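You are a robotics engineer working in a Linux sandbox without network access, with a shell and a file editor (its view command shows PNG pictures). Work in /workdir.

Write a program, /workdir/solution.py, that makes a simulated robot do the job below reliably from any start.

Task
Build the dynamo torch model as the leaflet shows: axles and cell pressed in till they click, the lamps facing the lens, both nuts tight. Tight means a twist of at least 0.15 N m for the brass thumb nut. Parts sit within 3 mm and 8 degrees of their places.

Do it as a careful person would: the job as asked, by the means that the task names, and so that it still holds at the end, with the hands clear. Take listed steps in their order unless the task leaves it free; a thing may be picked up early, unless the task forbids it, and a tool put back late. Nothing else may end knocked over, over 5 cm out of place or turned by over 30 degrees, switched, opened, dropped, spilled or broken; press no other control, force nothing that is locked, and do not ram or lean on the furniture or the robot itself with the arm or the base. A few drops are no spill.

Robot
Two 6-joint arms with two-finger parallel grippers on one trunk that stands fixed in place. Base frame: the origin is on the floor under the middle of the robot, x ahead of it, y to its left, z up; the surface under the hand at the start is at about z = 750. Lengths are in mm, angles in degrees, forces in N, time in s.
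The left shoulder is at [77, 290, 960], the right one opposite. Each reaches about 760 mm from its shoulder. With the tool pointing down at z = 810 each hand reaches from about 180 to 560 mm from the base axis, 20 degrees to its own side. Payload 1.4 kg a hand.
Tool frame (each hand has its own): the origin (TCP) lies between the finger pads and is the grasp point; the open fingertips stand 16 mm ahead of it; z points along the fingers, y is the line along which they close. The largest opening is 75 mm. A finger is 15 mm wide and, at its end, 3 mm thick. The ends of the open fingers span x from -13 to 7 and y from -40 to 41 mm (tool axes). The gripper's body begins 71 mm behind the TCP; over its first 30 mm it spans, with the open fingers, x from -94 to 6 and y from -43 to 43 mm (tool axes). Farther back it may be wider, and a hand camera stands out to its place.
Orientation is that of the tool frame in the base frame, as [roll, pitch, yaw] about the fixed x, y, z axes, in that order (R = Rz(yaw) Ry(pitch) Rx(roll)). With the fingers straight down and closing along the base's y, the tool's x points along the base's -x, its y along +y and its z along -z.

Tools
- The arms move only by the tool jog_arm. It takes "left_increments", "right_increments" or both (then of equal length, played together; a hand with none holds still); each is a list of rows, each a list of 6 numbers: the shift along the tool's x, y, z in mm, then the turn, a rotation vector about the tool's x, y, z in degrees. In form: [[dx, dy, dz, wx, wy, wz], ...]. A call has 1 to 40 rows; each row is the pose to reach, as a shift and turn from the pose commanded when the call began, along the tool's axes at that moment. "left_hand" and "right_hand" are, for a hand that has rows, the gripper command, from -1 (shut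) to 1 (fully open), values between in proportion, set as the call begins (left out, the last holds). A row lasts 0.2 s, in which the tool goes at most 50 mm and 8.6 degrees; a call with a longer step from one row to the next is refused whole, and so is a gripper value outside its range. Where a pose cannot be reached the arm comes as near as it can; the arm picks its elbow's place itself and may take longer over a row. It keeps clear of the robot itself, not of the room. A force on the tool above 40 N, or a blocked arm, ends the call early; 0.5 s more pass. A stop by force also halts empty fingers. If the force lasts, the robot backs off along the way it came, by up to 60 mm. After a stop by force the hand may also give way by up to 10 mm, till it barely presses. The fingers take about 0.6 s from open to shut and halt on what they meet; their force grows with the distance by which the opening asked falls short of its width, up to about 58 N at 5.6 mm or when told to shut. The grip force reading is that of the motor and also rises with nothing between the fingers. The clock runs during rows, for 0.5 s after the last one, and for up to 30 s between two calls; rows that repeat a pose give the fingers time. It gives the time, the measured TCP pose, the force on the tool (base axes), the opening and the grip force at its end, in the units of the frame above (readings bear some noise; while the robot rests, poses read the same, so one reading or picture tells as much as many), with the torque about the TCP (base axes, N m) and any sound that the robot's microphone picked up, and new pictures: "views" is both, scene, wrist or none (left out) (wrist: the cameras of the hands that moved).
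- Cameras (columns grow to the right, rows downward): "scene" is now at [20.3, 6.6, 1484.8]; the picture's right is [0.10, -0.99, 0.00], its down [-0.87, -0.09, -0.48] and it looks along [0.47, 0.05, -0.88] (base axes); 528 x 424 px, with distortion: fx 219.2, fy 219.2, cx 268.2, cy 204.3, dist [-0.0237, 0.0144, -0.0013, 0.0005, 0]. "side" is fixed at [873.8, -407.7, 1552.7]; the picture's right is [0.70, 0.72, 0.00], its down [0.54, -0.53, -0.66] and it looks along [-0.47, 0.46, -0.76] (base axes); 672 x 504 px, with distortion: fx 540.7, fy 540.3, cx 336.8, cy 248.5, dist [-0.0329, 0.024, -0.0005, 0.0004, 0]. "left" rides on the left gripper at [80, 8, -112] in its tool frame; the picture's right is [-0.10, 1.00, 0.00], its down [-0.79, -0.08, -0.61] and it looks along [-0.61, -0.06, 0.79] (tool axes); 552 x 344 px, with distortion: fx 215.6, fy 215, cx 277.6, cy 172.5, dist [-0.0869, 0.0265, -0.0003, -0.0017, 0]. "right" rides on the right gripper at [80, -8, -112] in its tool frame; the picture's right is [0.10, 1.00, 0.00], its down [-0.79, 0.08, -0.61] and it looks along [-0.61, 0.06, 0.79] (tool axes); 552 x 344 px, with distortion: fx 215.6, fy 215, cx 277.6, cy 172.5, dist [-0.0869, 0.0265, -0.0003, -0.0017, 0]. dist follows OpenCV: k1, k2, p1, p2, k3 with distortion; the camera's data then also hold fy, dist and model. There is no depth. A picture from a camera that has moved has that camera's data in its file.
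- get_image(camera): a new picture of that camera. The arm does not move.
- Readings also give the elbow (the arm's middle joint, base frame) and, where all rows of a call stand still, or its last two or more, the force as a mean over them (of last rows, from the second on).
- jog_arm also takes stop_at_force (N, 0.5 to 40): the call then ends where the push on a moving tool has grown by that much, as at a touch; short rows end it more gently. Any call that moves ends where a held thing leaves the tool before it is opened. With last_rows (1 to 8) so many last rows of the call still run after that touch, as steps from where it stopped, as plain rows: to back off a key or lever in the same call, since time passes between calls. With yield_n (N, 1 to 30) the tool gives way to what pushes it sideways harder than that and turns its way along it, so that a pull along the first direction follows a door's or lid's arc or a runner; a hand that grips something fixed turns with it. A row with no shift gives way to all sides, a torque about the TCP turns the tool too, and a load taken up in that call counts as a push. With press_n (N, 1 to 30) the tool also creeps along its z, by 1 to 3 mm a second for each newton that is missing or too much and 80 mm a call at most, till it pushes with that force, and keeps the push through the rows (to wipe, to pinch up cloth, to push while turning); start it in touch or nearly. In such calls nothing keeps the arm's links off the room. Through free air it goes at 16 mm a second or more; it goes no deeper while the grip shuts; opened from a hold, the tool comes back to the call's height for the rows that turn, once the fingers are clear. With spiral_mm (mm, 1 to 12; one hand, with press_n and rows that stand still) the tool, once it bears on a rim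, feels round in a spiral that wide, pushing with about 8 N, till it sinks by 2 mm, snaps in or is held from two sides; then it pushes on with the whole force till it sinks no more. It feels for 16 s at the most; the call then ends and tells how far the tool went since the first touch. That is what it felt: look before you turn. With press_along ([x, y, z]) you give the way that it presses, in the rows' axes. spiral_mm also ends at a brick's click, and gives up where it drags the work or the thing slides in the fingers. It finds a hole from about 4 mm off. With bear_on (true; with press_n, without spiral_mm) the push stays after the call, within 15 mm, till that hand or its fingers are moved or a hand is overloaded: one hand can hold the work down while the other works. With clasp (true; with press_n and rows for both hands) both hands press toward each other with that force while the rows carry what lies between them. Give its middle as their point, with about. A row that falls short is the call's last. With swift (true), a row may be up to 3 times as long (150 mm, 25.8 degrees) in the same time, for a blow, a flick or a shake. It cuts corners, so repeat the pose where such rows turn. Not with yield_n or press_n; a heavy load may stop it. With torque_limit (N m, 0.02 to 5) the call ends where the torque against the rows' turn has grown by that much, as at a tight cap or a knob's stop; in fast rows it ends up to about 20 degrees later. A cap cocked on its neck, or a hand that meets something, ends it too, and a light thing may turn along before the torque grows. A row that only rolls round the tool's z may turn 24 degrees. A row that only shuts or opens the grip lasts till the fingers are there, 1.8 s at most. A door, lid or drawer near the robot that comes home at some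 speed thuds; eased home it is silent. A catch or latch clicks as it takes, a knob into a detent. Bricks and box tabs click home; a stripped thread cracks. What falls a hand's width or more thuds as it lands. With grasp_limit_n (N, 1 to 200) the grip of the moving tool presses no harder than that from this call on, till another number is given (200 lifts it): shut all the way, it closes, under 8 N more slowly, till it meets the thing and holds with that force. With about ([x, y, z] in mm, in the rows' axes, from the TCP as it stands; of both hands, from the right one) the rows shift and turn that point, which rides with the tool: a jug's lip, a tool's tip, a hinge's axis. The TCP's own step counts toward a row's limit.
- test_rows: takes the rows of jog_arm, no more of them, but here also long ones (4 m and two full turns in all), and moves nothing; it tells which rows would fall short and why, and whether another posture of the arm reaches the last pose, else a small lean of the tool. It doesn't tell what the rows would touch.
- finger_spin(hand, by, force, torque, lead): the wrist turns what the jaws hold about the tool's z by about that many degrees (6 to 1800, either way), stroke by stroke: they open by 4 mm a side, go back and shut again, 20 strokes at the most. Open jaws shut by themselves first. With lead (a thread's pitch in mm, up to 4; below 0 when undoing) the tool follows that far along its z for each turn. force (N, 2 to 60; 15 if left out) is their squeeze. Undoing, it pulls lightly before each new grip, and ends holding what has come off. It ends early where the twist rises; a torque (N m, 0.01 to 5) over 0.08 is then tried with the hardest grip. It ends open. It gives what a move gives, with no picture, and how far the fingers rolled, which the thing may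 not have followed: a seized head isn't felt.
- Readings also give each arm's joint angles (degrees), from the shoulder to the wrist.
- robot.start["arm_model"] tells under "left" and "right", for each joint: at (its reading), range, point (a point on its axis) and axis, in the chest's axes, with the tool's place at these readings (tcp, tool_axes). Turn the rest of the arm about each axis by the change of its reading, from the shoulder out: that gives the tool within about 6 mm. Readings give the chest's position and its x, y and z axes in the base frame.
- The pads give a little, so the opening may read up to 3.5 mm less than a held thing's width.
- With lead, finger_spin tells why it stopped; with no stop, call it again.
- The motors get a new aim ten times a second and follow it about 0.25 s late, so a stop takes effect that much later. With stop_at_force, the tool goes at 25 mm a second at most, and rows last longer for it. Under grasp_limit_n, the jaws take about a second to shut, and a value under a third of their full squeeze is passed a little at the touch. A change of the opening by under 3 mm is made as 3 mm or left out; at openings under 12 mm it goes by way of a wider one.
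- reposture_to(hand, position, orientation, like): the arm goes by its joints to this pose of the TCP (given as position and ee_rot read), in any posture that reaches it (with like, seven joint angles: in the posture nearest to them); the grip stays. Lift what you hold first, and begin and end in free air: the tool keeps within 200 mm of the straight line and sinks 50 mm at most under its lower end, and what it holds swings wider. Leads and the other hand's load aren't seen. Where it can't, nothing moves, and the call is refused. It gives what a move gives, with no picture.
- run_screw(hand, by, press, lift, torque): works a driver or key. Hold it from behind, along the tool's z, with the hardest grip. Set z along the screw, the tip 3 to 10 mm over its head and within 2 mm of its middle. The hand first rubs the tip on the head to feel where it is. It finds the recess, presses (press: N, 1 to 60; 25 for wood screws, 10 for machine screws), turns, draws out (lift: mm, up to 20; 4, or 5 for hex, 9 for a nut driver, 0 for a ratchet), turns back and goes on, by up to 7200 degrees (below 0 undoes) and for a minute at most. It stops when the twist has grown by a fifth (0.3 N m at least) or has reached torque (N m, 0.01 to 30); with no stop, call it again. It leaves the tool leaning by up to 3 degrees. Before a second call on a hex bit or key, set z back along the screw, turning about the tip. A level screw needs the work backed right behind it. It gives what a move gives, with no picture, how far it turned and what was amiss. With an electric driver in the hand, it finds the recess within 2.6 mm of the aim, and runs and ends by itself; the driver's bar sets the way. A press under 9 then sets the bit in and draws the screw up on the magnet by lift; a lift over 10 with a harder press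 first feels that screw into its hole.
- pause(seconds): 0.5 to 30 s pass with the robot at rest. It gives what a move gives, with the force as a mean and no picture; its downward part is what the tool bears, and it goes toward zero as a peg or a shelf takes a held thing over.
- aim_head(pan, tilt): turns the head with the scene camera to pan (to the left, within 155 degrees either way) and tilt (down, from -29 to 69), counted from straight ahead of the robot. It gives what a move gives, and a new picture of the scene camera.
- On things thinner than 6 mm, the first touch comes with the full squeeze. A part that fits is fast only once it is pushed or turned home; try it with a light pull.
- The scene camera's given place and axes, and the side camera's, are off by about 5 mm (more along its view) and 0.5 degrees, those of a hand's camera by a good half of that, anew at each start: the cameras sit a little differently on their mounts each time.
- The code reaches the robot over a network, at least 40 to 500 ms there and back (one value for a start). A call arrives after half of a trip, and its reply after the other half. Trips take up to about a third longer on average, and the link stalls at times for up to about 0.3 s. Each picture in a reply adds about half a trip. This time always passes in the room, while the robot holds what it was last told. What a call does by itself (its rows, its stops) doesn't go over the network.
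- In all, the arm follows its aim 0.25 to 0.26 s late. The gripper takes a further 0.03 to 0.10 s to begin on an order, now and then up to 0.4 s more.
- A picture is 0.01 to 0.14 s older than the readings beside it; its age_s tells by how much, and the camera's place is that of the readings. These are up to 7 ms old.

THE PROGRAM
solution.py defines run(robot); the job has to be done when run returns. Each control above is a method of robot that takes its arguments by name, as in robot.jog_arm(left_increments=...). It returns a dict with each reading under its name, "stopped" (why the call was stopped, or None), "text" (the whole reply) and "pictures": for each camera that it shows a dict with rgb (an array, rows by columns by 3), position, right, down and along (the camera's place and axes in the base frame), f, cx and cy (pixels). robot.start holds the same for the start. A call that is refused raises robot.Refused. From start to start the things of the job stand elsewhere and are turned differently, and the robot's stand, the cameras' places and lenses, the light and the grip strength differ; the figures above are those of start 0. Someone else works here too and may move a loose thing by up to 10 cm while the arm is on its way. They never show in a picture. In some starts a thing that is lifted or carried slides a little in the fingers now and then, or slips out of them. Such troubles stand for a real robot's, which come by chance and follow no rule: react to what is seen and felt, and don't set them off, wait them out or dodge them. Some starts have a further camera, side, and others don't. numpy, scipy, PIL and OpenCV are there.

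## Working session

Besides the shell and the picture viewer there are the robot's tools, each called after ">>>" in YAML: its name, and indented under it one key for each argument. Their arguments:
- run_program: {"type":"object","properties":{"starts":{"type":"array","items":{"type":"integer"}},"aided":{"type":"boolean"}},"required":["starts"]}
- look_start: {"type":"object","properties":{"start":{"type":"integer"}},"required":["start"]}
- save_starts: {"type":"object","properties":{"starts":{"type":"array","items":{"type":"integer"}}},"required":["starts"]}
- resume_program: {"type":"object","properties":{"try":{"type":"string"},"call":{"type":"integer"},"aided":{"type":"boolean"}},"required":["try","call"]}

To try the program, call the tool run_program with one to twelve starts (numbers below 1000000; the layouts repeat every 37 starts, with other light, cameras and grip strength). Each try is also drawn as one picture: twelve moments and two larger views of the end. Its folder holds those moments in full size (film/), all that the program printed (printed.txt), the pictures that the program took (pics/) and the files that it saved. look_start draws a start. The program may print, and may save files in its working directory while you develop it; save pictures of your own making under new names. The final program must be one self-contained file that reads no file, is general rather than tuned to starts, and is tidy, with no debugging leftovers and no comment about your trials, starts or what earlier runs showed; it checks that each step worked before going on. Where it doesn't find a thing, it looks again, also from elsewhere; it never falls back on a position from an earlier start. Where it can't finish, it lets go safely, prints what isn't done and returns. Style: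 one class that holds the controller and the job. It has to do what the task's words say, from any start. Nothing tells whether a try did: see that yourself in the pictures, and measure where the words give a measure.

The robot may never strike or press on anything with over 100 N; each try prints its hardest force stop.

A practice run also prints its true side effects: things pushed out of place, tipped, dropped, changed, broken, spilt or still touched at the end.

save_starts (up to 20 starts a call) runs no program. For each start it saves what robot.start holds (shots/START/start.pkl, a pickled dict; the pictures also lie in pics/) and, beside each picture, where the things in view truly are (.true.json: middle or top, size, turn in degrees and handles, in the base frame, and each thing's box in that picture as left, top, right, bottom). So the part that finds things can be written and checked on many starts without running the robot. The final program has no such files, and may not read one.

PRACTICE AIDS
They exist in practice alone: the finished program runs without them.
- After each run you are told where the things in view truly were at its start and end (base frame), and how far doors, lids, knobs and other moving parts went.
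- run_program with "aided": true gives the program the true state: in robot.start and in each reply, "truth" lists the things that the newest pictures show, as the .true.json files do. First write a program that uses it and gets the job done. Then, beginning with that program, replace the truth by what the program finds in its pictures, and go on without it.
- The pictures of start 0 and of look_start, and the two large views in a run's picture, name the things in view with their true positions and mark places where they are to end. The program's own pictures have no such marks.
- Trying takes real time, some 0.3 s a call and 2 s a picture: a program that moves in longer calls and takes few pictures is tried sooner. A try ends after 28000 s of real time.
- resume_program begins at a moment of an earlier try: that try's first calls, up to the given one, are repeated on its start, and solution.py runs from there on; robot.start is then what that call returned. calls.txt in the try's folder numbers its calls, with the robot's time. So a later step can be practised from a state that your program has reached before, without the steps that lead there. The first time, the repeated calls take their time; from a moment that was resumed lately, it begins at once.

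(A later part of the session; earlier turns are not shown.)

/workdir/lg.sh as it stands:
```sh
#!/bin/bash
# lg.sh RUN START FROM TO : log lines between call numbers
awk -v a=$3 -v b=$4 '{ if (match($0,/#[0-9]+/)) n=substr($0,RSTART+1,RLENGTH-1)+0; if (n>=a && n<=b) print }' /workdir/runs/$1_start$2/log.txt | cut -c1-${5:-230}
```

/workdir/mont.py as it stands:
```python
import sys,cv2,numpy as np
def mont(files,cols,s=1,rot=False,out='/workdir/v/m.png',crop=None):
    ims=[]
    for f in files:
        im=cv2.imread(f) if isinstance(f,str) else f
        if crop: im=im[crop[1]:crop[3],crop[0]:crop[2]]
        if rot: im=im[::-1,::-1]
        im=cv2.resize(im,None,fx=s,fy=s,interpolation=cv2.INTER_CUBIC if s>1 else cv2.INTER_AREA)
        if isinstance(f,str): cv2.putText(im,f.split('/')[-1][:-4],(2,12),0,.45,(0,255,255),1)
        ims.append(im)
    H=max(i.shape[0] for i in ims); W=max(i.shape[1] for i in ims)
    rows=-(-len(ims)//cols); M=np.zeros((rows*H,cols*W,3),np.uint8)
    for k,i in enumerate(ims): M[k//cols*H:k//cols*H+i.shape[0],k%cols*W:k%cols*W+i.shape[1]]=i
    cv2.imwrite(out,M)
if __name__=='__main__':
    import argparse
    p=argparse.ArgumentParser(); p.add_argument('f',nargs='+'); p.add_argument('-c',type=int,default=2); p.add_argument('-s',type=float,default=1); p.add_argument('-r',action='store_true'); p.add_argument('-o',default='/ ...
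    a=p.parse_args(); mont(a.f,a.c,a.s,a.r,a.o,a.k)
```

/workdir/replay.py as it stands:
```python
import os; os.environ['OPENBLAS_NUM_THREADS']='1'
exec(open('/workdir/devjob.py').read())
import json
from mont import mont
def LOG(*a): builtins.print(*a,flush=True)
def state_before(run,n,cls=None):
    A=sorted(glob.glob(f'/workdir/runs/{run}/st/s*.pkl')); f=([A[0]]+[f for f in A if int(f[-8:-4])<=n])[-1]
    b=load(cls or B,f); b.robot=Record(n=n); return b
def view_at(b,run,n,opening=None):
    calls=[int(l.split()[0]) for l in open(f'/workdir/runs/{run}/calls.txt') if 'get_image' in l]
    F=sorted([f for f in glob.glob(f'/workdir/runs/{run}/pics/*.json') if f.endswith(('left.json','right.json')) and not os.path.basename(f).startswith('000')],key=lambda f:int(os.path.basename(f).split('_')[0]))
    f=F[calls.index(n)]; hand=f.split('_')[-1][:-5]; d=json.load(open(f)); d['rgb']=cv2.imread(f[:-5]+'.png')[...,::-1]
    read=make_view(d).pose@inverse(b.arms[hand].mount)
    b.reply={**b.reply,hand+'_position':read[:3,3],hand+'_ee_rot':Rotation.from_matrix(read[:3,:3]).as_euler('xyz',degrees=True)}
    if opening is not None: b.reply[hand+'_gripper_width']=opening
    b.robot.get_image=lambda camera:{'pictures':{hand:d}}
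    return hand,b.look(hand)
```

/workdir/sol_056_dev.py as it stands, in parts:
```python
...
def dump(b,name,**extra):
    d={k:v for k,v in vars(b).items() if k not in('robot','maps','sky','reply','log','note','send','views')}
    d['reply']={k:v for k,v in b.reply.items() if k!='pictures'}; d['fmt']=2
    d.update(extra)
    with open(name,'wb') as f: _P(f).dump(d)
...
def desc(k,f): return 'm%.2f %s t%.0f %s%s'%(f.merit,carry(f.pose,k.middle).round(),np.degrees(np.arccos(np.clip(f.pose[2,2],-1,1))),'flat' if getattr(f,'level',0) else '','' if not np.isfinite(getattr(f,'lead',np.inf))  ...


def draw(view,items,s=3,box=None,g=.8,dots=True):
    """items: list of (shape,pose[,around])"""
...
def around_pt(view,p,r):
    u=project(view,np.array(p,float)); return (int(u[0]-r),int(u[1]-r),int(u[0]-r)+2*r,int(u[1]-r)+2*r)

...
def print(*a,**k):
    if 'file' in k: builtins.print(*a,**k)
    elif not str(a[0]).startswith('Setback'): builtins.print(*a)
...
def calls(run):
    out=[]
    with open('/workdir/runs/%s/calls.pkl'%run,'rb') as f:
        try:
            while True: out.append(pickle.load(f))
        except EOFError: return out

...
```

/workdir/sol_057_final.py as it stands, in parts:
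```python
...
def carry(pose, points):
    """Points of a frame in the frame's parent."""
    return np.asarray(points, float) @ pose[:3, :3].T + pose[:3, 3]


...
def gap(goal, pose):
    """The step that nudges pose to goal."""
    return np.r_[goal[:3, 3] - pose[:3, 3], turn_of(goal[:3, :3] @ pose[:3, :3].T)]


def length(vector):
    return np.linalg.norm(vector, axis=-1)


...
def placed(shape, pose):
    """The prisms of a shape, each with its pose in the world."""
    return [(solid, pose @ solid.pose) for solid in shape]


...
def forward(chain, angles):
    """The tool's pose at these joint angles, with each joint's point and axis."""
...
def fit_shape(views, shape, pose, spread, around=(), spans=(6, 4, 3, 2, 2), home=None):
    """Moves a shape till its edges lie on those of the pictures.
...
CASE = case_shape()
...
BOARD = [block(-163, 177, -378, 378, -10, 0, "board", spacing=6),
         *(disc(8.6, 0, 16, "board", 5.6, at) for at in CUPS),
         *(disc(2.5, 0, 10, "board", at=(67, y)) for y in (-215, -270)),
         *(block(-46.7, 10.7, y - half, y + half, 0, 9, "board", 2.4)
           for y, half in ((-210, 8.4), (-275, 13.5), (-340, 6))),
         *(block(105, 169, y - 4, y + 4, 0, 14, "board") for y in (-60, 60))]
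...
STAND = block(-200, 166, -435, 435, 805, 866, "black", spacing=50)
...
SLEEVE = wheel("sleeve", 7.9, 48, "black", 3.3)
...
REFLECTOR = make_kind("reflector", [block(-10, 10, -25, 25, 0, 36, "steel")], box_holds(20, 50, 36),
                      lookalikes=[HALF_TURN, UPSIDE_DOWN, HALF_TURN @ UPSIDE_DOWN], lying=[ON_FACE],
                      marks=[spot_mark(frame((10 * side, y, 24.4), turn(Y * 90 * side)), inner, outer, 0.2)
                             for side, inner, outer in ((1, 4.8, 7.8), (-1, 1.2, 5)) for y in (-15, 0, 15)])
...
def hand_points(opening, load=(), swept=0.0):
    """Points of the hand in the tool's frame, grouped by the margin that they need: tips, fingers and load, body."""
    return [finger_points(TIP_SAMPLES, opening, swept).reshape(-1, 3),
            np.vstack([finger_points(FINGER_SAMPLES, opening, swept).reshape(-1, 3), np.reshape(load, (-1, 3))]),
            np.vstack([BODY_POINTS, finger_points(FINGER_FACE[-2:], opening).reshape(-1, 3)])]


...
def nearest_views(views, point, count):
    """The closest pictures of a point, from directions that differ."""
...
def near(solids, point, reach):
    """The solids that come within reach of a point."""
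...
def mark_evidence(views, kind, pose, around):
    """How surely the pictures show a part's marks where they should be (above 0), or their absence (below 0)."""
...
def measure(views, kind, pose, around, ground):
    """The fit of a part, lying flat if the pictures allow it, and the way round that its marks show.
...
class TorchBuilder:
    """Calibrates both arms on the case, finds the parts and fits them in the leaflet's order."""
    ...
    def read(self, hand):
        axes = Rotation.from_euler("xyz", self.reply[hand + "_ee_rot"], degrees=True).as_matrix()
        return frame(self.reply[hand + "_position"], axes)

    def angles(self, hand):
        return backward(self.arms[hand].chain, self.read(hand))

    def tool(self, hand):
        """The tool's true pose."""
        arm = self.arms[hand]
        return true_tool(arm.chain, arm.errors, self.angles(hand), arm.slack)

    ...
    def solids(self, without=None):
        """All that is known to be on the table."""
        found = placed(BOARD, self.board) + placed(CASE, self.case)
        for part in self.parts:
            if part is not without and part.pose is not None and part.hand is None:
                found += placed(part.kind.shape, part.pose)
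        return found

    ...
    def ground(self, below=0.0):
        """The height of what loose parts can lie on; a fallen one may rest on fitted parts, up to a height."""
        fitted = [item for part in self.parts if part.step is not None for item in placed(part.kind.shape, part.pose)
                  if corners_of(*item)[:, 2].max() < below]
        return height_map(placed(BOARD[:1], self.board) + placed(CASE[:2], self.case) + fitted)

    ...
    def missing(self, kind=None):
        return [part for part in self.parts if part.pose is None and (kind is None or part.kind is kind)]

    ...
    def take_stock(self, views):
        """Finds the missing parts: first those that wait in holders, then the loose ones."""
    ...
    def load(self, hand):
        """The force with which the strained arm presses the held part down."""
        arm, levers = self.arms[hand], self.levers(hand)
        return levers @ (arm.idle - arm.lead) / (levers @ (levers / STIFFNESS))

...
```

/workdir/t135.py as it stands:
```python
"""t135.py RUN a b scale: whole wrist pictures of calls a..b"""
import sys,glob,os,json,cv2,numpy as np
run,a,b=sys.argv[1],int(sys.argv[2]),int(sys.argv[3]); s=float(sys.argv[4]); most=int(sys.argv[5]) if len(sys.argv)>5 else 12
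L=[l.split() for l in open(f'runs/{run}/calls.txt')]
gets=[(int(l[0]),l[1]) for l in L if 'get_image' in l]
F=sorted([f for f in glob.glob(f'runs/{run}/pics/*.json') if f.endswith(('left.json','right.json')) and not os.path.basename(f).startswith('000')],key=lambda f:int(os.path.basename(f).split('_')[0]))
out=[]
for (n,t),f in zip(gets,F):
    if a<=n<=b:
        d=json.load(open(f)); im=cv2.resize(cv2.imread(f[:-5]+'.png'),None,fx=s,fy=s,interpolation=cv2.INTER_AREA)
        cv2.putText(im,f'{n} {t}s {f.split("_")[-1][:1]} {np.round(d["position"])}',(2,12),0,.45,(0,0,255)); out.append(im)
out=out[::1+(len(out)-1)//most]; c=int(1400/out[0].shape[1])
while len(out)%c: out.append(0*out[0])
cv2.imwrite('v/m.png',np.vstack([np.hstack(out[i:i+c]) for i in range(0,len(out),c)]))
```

```bash
cd /workdir && grep -l "STEP 18 nut try 8" runs/05*/log.txt; grep -H "#1261 closed 23.5" runs/05*/log.txt; grep -H -A3 "#1261 closed 23.5" runs/05*/log.txt | cut -c1-200; ./lg.sh 058 207 930 1065 170 | tail -22;  awk '$1>880{printf "%s%s ",($4=="get_image"?"I":""),($4=="get_image"?$1:sprintf("%.0f",$2-t)); t=$2}' runs/057_start207/calls.txt
```

```text
runs/054_start134/log.txt
runs/054_start121/log.txt:   #1261 closed 23.5 56.7
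runs/054_start121/log.txt:   #1261 closed 23.5 56.7
runs/054_start121/log.txt-#1262 SETBACK the right arm fell short
runs/054_start121/log.txt-22:46 #1264 t2159 cpu170 STEP 18 nut try 1
runs/054_start121/log.txt-#1264 PLAN nut right RELAY1 (direct 2.1) merit 5.7 w24 pitch 7 -> 8 tcp [ 1.  0. 23.] from [ 459. -249.  750.] to [234.  85. 760.] cpu 0.7
    ~~~~~~~~~~~~~^^^^^
  File "solution.py", line 1987, in set_down
    if self.sink(hand, way.end, 12)[2] > 10 + 5 * part.failures:
       ~~~~~~~~~^^^^^^^^^^^^^^^^^^^
  File "solution.py", line 2027, in sink
    self.steer(hand, -way * UP_WAY - 0.7 * free * before * SIDE_WAYS)
    ~~~~~~~~~~^^^^^^^^^^^^^^^^^^^^^^^^^^^^^^^^^^^^^^^^^^^^^^^^^^^^^^^
  File "solution.py", line 2013, in steer
    self.turn_motors(hand, change - push * self.levers(hand) / STIFFNESS, rows=2)
    ~~~~~~~~~~~~~~~~^^^^^^^^^^^^^^^^^^^^^^^^^^^^^^^^^^^^^^^^^^^^^^^^^^^^^^^^^^^^^
  File "solution.py", line 1502, in turn_motors
    self.send(hand, path[1:])
    ~~~~~~~~~^^^^^^^^^^^^^^^^
  File "solution.py", line 1385, in send
    self.reply = self.robot.jog_arm(**{hand + "_increments": rows.round(3).tolist()}, **options)
                 ~~~~~~~~~~~~~~~~~~^^^^^^^^^^^^^^^^^^^^^^^^^^^^^^^^^^^^^^^^^^^^^^^^^^^^^^^^^^^^^
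  File "solution.py", line 2476, in call
    if time.time()>s.until: raise KeyboardInterrupt('wall cap')
                            ^^^^^^^^^^^^^^^^^^^^^^^^^^^^^^^^^^^
KeyboardInterrupt: wall cap

END #1065 t1583 cpu111 rss287
1283 1 1 1 1 1 1 1 1 1 1 1 1 1 1 1 1 1 2 I900 4 1 5 I904 1 2 1 1 1 1 1 1 1 3 I915 1 1 1 1 1 1 1 1 1 1 1 1 1 1 1 1 1 1 1 1 1 1 1 1 2 I941 12 1 5 I945 1 1 1 1 1 1 1 2 1 2 I956 1 1 1 1 1 1 1 1 1 1 1 1 1 1 1 1 1 1 1 1 1 1 1 1 1 1 1 1 1 1 1 1 1 1 2 I992 3 I994 5 2 I997 2 I999 4 I1001 4 2 I1004 1 1 1 1 1 1 1 2 I1013 1 1 1 1 1 1 1 1 1 1 2 2 I1026 3 I1028 2 I1030 4 1 7 I1034 1 2 1 1 4 I1040 1 1 1 1 1 1 1 1 1 1 1 1 1 1 1 1 1 1 1 1 1 1 1 1 1 1 1 1 1 1 1 1 1 1 1 1 1 1 1 1 2 I1082 1 7 I1085 2 1 1 1 1 7 1 7 1 1 7 1 7 1 1 1 1 7 1 7 1 1 7 1 7 1 1 7 1 7 1 1 7 1 7 1 1 7 1 7 1 1 7 1 7 1 7 1 7 1 1 4 1 3 1 2 1 1 1 1 1 1 1 1 1 1 1 1 1 2 I1156 6 1 3 I1160 1 2 1 1 1 1 5 I1168 1 1 1 1 1 1 1 1 1 1 1 1 1 1 1 2 2 I1186 2 I1188 6 I1190 2 5 I1193 1 1 2 1 1 6 I1200 1 1 1 1 1 1 1 1 1 1 1 1 1 1 1 1 1 1 1 1 1 1 1 1 2 I1226 1 6 I1229 2 1 1 5 1 5 1 1 5 1 5 1 1 1 1 5 1 5 1 5 1 5 1 1 1 1 5 1 5 1 1 1 5 1 5 1 5 1 5 1 5 1 5 1 1 5 1 5 1 1 5 1 5 1 1 5 1 5 1 5 1 5 1 1 5 1 5 1 1 5 1 5 1 1 2 1 2 1 1 1 1 2 1 1 1 1 2 I1317 1 5 
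```

View /workdir/runs/057_start207/film.png

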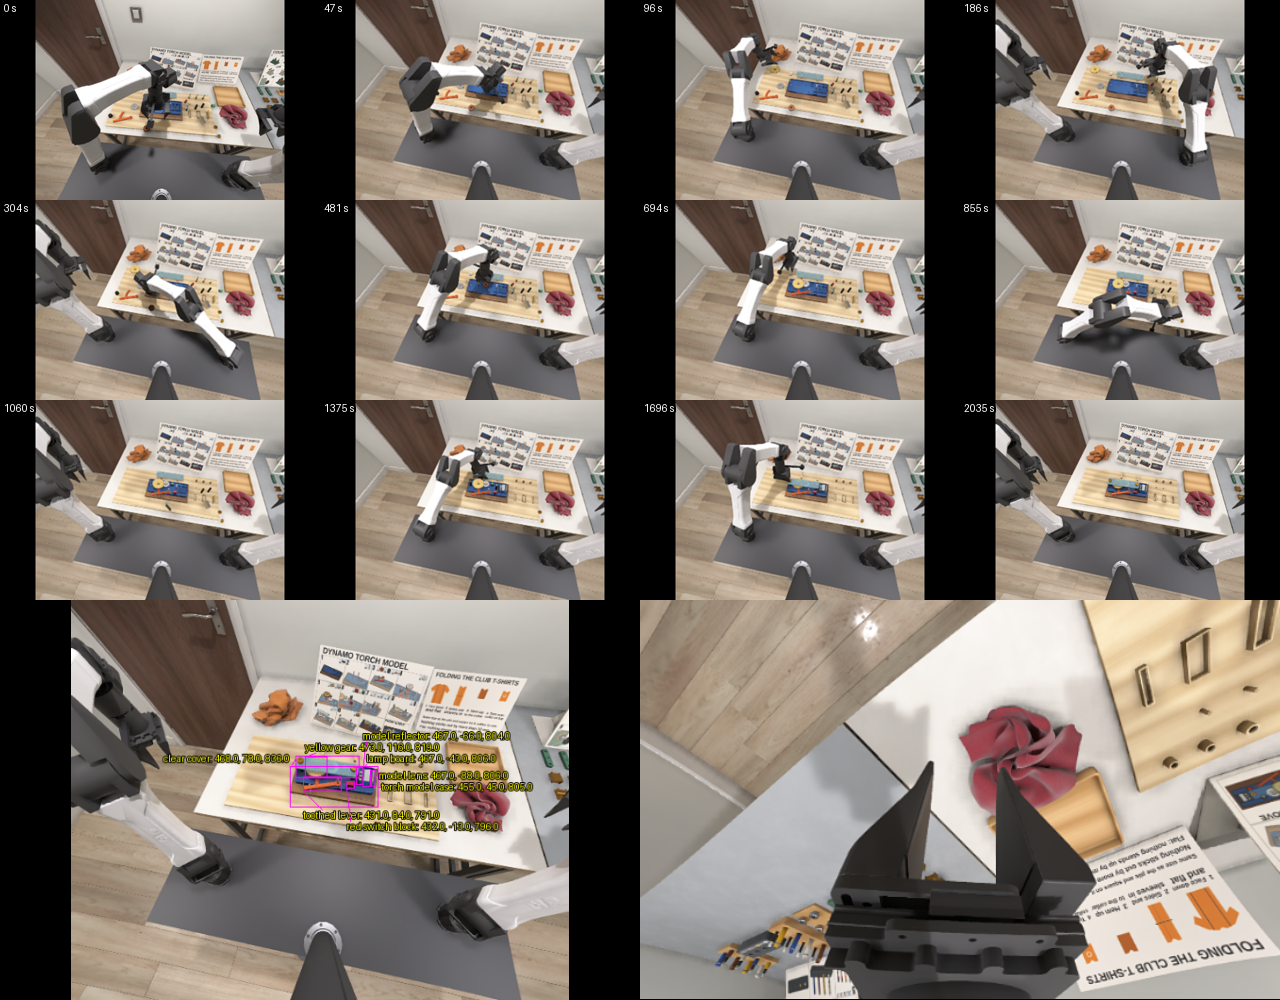

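```bash
cd /workdir && awk '$2>700 && $2<1100{printf "%s%s ",($4=="get_image"?"I":""),($4=="get_image"?$1"@"int($2):sprintf("%.0f",$2-t))} {t=$2}' runs/057_start207/calls.txt; echo; grep "PLAN" runs/058_start207/log.txt | cut -c1-170 | sed -n 8,22p; ls runs/057_start207/film; python t135.py 057_start207 560 720 0.5 20
```

```text
1 3 I481@704 4 I483@707 2 I485@710 1 1 1 1 1 1 1 1 1 1 1 1 1 1 1 1 1 1 1 1 1 2 I508@733 4 I510@737 2 I512@739 3 I514@742 5 1 4 I518@752 1 1 1 1 3 I524@760 1 1 1 1 1 1 1 1 1 1 1 1 1 1 1 2 I541@777 4 I543@781 4 I545@785 4 I547@790 3 I549@793 5 6 I552@804 1 1 2 1 1 1 4 I560@816 1 1 1 1 1 1 1 1 1 1 1 2 2 I574@830 3 I576@834 4 I578@838 6 1 7 I582@851 1 1 1 1 1 1 1 1 1 1 1 1 1 2 6 4 I599@875 4 I601@878 3 I603@882 6 1 6 1 1 2 6 4 I612@909 3 I614@912 3 I616@915 5 1 6 I620@928 1 1 1 1 1 1 1 1 1 1 1 1 1 1 1 1 1 1 1 1 1 1 1 1 1 1 1 1 1 1 2 7 I653@963 1 1 1 1 1 1 1 1 1 1 1 2 4 I667@980 2 I669@982 4 I671@986 1 2 I674@990 1 1 2 1 1 1 3 I682@999 1 1 1 1 1 1 1 1 1 1 1 1 2 1 2 I698@1017 6 1 4 I702@1028 1 1 2 1 2 1 4 I710@1040 1 1 1 1 1 1 1 1 1 1 1 1 2 5 5 I726@1064 2 I728@1066 3 I730@1069 6 1 6 I734@1082 1 1 2 1 2 1 3 I742@1093 1 1 1 1 1 1 
#426 PLAN yellow gear left SEAT merit 3.9 w22 pitch 23 -> 22 tcp [ 5.  0. 28.] from [612. 349. 760.] to [469. 119. 810.] cpu 0.1
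#461 PLAN white pinion left SEAT merit 3.6 w22 pitch 15 -> 15 tcp [ 3.  0. -8.] from [583. 207. 774.] to [483.  66. 824.] cpu 0.1
#493 PLAN switch right SEAT merit 4.8 w24 pitch 15 -> 15 tcp [-0. -2. 31.] from [ 537. -136.  760.] to [427. -10. 786.] cpu 0.3
#544 PLAN cell right RELAY2 (direct -inf) merit 5.2 w22 pitch 0 -> 0 tcp [13.  0. 12.] from [ 521. -340.  760.] to [ 338. -137.  771.] cpu 3.1
#571 PLAN cell left RELAY1 (direct -inf) merit 2.8 w22 pitch 53 -> 38 tcp [ 8.  0. 22.] from [ 339. -137.  771.] to [308. 229. 760.] cpu 1.5
#602 PLAN cell left SEAT merit 4.8 w22 pitch 7 -> 7 tcp [ 1.  0. 29.] from [313. 231. 761.] to [492.  19. 786.] cpu 0.1
#629 PLAN lamp board right RELAY1 (direct -inf) merit 6.4 w50 pitch 0 -> 0 tcp [-1.  0. 30.] from [ 482. -144.  758.] to [334. -31. 760.] cpu 0.7
#660 PLAN lamp board right SEAT merit 4.8 w50 pitch 15 -> 15 tcp [ 1.  0. 34.] from [332. -33. 761.] to [462. -37. 785.] cpu 0.1
#689 PLAN reflector right SEAT merit 6.3 w50 pitch 8 -> 8 tcp [ 6. -0. 38.] from [ 375. -242.  759.] to [463. -64. 786.] cpu 0.4
#725 PLAN lens right SEAT merit 6.1 w5 pitch 7 -> 7 tcp [-0. -5. -5.] from [ 432. -292.  800.] to [463. -84. 826.] cpu 0.6
#751 PLAN sleeve right RELAY1 (direct 1.2) merit 6.5 w16 pitch 0 -> 0 tcp [-0.  0.  2.] from [ 483. -208.  808.] to [337. -41. 808.] cpu 2.9
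#782 PLAN sleeve left SEAT merit 6.5 w16 pitch 0 -> 0 tcp [-0.  0. 13.] from [336. -43. 808.] to [466. 177. 835.] cpu 0.8
#826 PLAN sleeve right SEAT merit 5.8 w16 pitch 15 -> 15 tcp [-3.  0. 10.] from [ 500. -259.  808.] to [463. -14. 834.] cpu 0.3
#865 PLAN cover left SEAT merit 2.7 w54 pitch 16 -> 16 tcp [-30.   1.  -7.] from [588.  48. 780.] to [464.  82. 839.] cpu 5.3
#928 PLAN nut right RELAY1 (direct -2.0) merit 1.7 w24 pitch 38 -> 52 tcp [-10.   0.  20.] from [ 285. -337.  762.] to [318.  19. 760.] cpu 1.9
00_0s.png
01_47s.png
02_96s.png
03_186s.png
04_304s.png
05_481s.png
06_694s.png
07_855s.png
08_1060s.png
09_1375s.png
10_1696s.png
11_2035s.png
```

View /workdir/v/m.png

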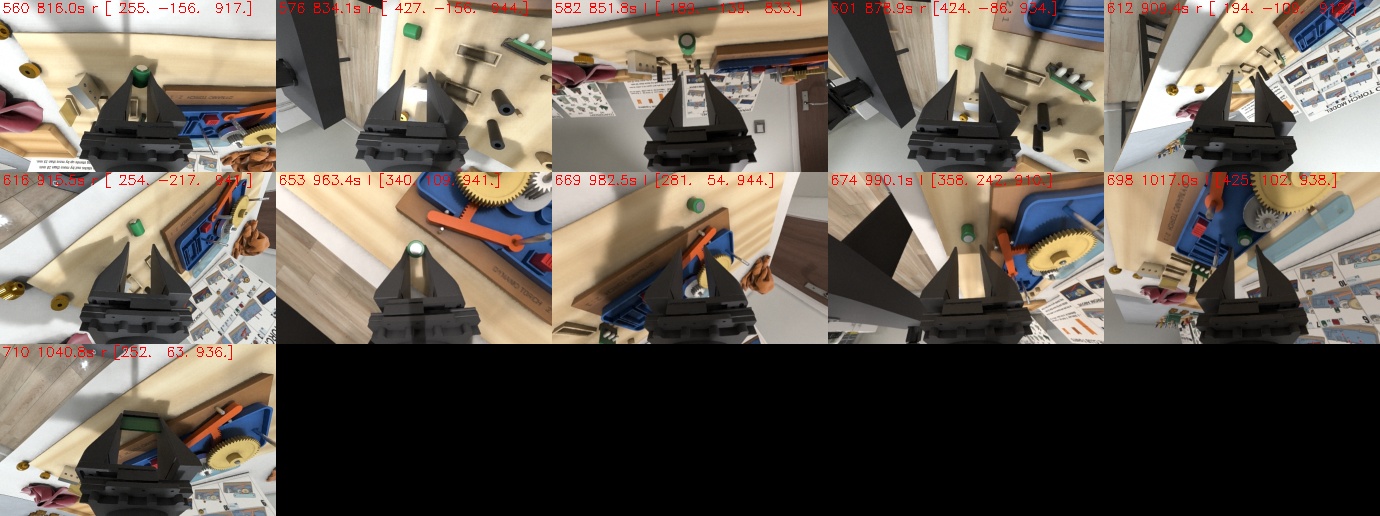

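```bash
cd /workdir && cat > t138.py <<'EOF'
exec(open('/workdir/replay.py').read())
import re
def box_dist(P):
    return length(P-np.clip(P,STAND.low,STAND.high))
rows=[]
for d in sorted(glob.glob('runs/04[4-9]_*')+glob.glob('runs/05[0-68]_*')):
    run=d[5:]
    try: C=calls(run); b=load(B,sorted(glob.glob(d+'/st/s*.pkl'))[0])
    except Exception as e: continue
    for n,k,a,o in C:
        if k!='jog_arm': continue
        hand='left' if 'left_increments' in a else 'right'
        if o[hand+'_position'][0]>380: continue
        b.reply=o; r=b.read(hand); G=hand_points(o[hand+'_gripper_width'])
        j=forward(b.arms[hand].chain,b.angles(hand))[1]
        wrist=np.stack([j[3],j[5],j[5]+1.5*(j[4]-j[5]),r[:3]@(-44,0,-120,1)])
        P=carry(r,np.vstack(G)); dd=box_dist(P); 
        m=re.search(r"row (\d+): the arm would meet the robot's body; short by (\S+)",o['text'])
        last=m and int(m[1])
        rows.append((dd.min(),box_dist(wrist).min(),bool(m),run,n,hand,np.vstack(G)[dd.argmin()].round(),P[dd.argmin()].round(),m and (m[1],len(a[hand+'_increments']),m[2]),box_dist(carry(b.tool(hand),np.vstack(G))).min()))
pickle.dump(rows,open('/tmp/rows.pkl','wb'))
seen={}
for r in rows:
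    if r[2] and seen.setdefault(r[3],[]).append(1) is None and len(seen[r[3]])<4: print('HIT %.0f wrist %.0f true %.0f'%(r[0],r[1],r[9]),*r[3:9])
seen={}
for r in sorted([r for r in rows if not r[2]],key=lambda r:r[0]):
    if r[3] not in seen and len(seen)<22: seen[r[3]]=1; print('ok %.0f wrist %.0f true %.0f'%(r[0],r[1],r[9]),*r[3:8])
EOF
time python t138.py
```

```text
HIT 0 wrist 57 true 0 047_start56 674 right [-44. -58. -49.] [ 166. -417.  807.] ('2', 3, '4.0')
HIT 1 wrist 25 true 23 054_start115 920 right [ -94.   43. -101.] [166.  97. 804.] ('1', 2, '3.0')
HIT 1 wrist 25 true 23 054_start115 921 right [ -94.   43. -101.] [166.  97. 804.] ('1', 2, '3.0')
HIT 1 wrist 25 true 23 054_start115 922 right [ -94.   43. -101.] [166.  97. 804.] ('1', 2, '3.0')
HIT 0 wrist 98 true 18 054_start118 914 left [ 7. 20. 16.] [ 165. -234.  813.] ('32', 33, '3.0')
HIT 1 wrist 73 true 11 054_start140 1478 left [  7.  31. -30.] [ 167. -160.  812.] ('3', 4, '4.0')
HIT 1 wrist 72 true 10 054_start140 1479 left [  7.  31. -30.] [ 167. -161.  812.] ('1', 1, '4.0')
HIT 1 wrist 72 true 10 054_start140 1480 left [  7.  31. -30.] [ 167. -160.  812.] ('1', 1, '4.0')
HIT 3 wrist 139 true 7 056_start148 878 left [  92.   20. -124.] [168. -40. 868.] ('22', 24, '8.0')
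HIT 2 wrist 137 true 12 056_start152 328 left [  92.   20. -124.] [164.  60. 868.] ('26', 28, '23.0')
HIT 2 wrist 57 true 9 056_start167 599 right [-44. -59. -49.] [ 166. -418.  803.] ('1', 4, '4.0')
HIT 2 wrist 94 true 0 056_start172 375 left [  92.   20. -124.] [168. 160. 810.] ('1', 4, '9.0')
HIT 1 wrist 102 true 0 056_start172 378 left [  92.   20. -124.] [167. 161. 825.] ('2', 4, '4.0')
HIT 2 wrist 132 true 2 056_start172 386 left [  92.   20. -124.] [163. 167. 868.] ('12', 14, '20.0')
ok 0 wrist 71 true 11 046_start29 136 left [  7. -58. -70.] [164.  66. 854.]
ok 0 wrist 88 true 10 046_start7 477 left [-95. -45. -49.] [ 166. -175.  859.]
ok 0 wrist 59 true 0 047_start56 672 right [-54. -58. -49.] [ 165. -426.  810.]
ok 0 wrist 115 true 4 050_start100 645 right [-26.  41.  -4.] [ 165. -281.  866.]
ok 0 wrist 84 true 8 050_start89 778 right [-60.  38. -39.] [166. 165. 865.]
ok 0 wrist 31 true 23 054_start115 918 right [ -94.   43. -101.] [166.  95. 810.]
ok 0 wrist 77 true 20 054_start118 560 left [-95. -45. -49.] [ 165. -175.  843.]
ok 0 wrist 47 true 23 056_start152 1078 right [ -94.   43. -101.] [161.  36. 830.]
ok 0 wrist 62 true 4 056_start167 596 right [-54. -59. -49.] [ 164. -430.  811.]
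ok 0 wrist 95 true 0 056_start172 657 left [  92.  -20. -124.] [165. 416. 811.]
ok 1 wrist 78 true 12 050_start107 629 left [  7. -45. -70.] [167. 311. 851.]
ok 1 wrist 72 true 10 054_start140 1488 left [  7.  25. -30.] [ 167. -166.  812.]
ok 1 wrist 109 true 8 047_start46 1047 left [ 7. 22. 16.] [ 167. -235.  823.]
ok 2 wrist 101 true 11 056_start157 1080 left [ 7. 22. 16.] [ 168. -232.  806.]
ok 3 wrist 139 true 7 056_start148 879 left [  92.   20. -124.] [168. -40. 868.]
ok 3 wrist 97 true 3 058_start207 937 right [  92.   20. -124.] [169. -68. 811.]
ok 3 wrist 90 true 9 047_start40 725 left [  7. -58. -70.] [ 169. -155.  860.]
ok 4 wrist 140 true 14 046_start4 180 left [  92.  -20. -100.] [168. 358. 869.]
ok 4 wrist 79 true 6 050_start104 1324 left [  7. -31. -30.] [ 170. -144.  807.]
ok 4 wrist 128 true 18 050_start92 881 left [  92.  -20. -100.] [163. -33. 870.]
ok 4 wrist 85 true 16 056_start165 613 right [  92.   20. -124.] [ 170. -152.  810.]
ok 4 wrist 128 true 8 056_start177 166 right [ 7. 38. 16.] [ 168. -166.  870.]
real	1m40.622s
user	1m32.192s
sys	0m0.912s
```

```bash
cd /workdir && ls runs/058_start205/st runs/058_start209/st; for s in 205 209; do awk '$1<170 && $4!="jog_arm"{printf "%s%s@%d ",substr($4,1,1),$1,$2}' runs/057_start$s/calls.txt; echo; done; cat > t139.py <<'EOF'
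exec(open('/workdir/replay.py').read())
def survey_views(s):
    b=load(B,glob.glob(f'runs/058_start{s}/st/v*.pkl')[0]); b.robot=Record(n=0)
    L=[l.split() for l in open(f'runs/057_start{s}/calls.txt')]
    end=[int(l[0]) for l in L if l[3]=='aim_head'][1]
    views=[view_at(b,f'057_start{s}',int(l[0]),75)[1] for l in L if l[3]=='get_image' and int(l[0])<end]
    return b,views
class N(B):
    def inspect(s,kind,pose,part=None):
        m=carry(pose,kind.middle); return measure(nearest_views(s.V,m,4),kind,pose,near(s.solids(part),m,kind.radius+90),s.ground(m[2]))
    def note(s,what,**f):
        if what=='found' and f['kind'] in (REFLECTOR,SLEEVE):
            for x in f['fits']:
                m=carry(x.pose,f['kind'].middle)
                print(f['kind'].name,desc(f['kind'],x),'marks %.1f'%mark_evidence(nearest_views(s.V,m,3),f['kind'],x.pose,[]))
if __name__=='__main__':
    b,views=survey_views(int(sys.argv[1])); b.__class__=N; b.V=views
    TorchBuilder.take_stock(b,views); print([p.kind.name for p in b.missing()])
EOF
(python t139.py 205 > o1.txt 2>&1 & python t139.py 209 > o2.txt 2>&1; wait); cat o1.txt; echo; cat o2.txt
```

```text
runs/058_start205/st:
s0151.pkl
v0130.pkl

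runs/058_start209/st:
s0147.pkl
v0126.pkl
a3@7 g5@14 g7@17 g9@20 g11@24 g13@27 g15@30 g17@35 g19@44 g21@48 g23@51 g25@55 g27@59 g29@62 g31@68 g32@69 g34@73 g36@76 g38@78 g40@81 g42@84 g44@87 g46@91 g48@95 g50@98 g52@101 g54@104 g56@109 g58@113 g60@117 g62@121 g64@123 g66@128 g69@139 g71@142 g73@145 g75@148 g77@153 g79@156 g81@160 g83@163 g85@166 g87@171 g89@176 g91@179 g93@182 g95@185 g96@186 g98@190 g100@192 g102@196 g104@198 g106@201 g108@205 g110@209 g112@211 g114@217 g116@221 g118@226 g120@230 g122@233 g124@237 g126@241 a128@248 g130@281 g132@284 g134@288 g137@312 g139@315 g141@319 g144@336 g146@339 g148@343 g152@360 g160@376 
a3@5 g5@10 g7@13 g9@16 g11@18 g13@21 g15@26 g17@29 g19@32 g21@36 g23@41 g25@44 g27@48 g29@51 g31@58 g32@59 g34@62 g36@64 g38@66 g40@69 g42@71 g44@74 g46@77 g48@80 g50@84 g52@86 g54@90 g56@94 g58@98 g60@101 g62@104 g65@112 g67@115 g69@117 g71@120 g73@123 g75@126 g77@130 g79@132 g81@135 g83@141 g85@146 g87@149 g89@152 g91@155 g92@156 g94@160 g96@162 g98@165 g100@167 g102@170 g104@174 g106@178 g108@180 g110@183 g112@187 g114@191 g116@195 g118@199 g120@203 a122@208 g124@233 g126@237 g128@239 g130@244 g132@249 g134@253 g137@266 g139@270 g141@273 g143@293 g145@296 g147@299 g150@312 g152@315 g154@317 g158@329 g169@343 
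sleeve m0.58 [ 503. -139.  784.] t0 flat marks 0.0
sleeve m0.35 [598. 532. 774.] t0 flat marks 0.0
sleeve m0.32 [689. -52. 758.] t90 flat marks 0.0
sleeve m0.25 [452. -59. 768.] t90 flat marks 0.0
sleeve m0.22 [471.  58. 794.] t90 flat marks 0.0
sleeve m0.12 [510. 428. 768.] t90 flat marks 0.0
sleeve m0.35 [598. 532. 774.] t0 flat marks 0.0
sleeve m0.32 [689. -52. 758.] t90 flat marks 0.0
sleeve m0.25 [452. -59. 768.] t90 flat marks 0.0
sleeve m0.22 [471.  58. 794.] t90 flat marks 0.0
sleeve m0.14 [455.   4. 814.] t17  marks 0.0
sleeve m0.12 [510. 428. 768.] t90 flat marks 0.0
reflector m0.64 [696. 254. 768.] t180 flat lead 0.5 marks -2.2
reflector m0.40 [ 553. -263.  765.] t93  lead 0.2 marks -5.8
reflector m0.38 [449. -43. 770.] t90 flat lead 1.4 marks -2.6
reflector m0.34 [460.  24. 796.] t90 flat lead 5.0 marks -2.5
reflector m0.34 [ 555. -273.  760.] t90 flat lead 0.6 marks -4.3
reflector m0.31 [508.  90. 804.] t77  lead 0.5 marks -2.9
['sleeve']

sleeve m0.93 [ 441. -110.  784.] t0 flat marks 0.0
sleeve m0.37 [ 535. -293.  771.] t3  marks 0.0
sleeve m0.37 [ 535. -293.  771.] t3  marks 0.0
sleeve m0.21 [ 452. -283.  768.] t90 flat marks 0.0
sleeve m0.16 [413.   7. 794.] t90 flat marks 0.0
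sleeve m0.12 [577. 255. 768.] t90 flat marks 0.0
sleeve m0.06 [ 394. -356.  758.] t90 flat marks 0.0
sleeve m0.05 [472. 329. 784.] t0 flat marks 0.0
reflector m0.72 [ 445. -273.  778.] t0 flat lead 0.0 marks -0.1
reflector m0.43 [ 448. -275.  781.] t29  lead 0.0 marks -0.1
reflector m0.30 [ 514. -317.  763.] t72  lead 0.2 marks -6.4
reflector m0.25 [592. 283. 780.] t7  lead 0.0 marks 0.0
reflector m0.23 [ 393. -359.  768.] t0 flat lead 0.0 marks -1.7
reflector m0.17 [ 450. -251.  778.] t0 flat lead 0.1 marks -1.0
['yellow gear', 'sleeve']
```

```bash
cd /workdir && cat > t140.py <<'EOF'
exec(open('/workdir/t139.py').read().split("if __name__")[0])
b,views=survey_views(205)
for v in views[::5]:
    f=fit_shape([v],CASE,b.case,(10,10,10,3,3,3),placed(BOARD[:1],b.board),(10,8,6,4,3,2,2)); print('%.2f'%f.share,gap(f.pose,b.case))
ims=[]
for p,k in (((540,-273,760),REFLECTOR),((437,-51,784),SLEEVE)):
  for v in nearest_views(views,np.array(p,float),4): ims.append(cv2.resize(draw(v,[],3,around_pt(v,np.array(p,float),45)),(300,300)))
while len(ims)%4: ims.append(0*ims[0])
cv2.imwrite('v/m.png',np.vstack([np.hstack(ims[i:i+4]) for i in range(0,len(ims),4)]))
EOF
python t140.py
```

```text
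0.83 [-0.79  0.79 -0.45 -0.03 -0.07 -0.15]
0.85 [-1.09 -1.63  0.27  0.04 -0.07 -0.11]
0.72 [ 0.37  1.26  0.16  0.21 -0.07  0.19]
0.00 [0. 0. 0. 0. 0. 0.]
0.00 [0. 0. 0. 0. 0. 0.]
0.00 [0. 0. 0. 0. 0. 0.]
0.00 [0. 0. 0. 0. 0. 0.]
0.76 [ 1.71  2.34  0.23  0.02 -0.3   0.06]
0.88 [-1.44  1.9  -0.43 -0.13  0.03  0.06]
0.79 [ 2.36  1.51  1.33  0.11 -0.27 -0.02]
0.00 [0. 0. 0. 0. 0. 0.]
0.80 [ 2.26  2.98 -1.5   0.01  1.   -0.05]
0.00 [0. 0. 0. 0. 0. 0.]
```

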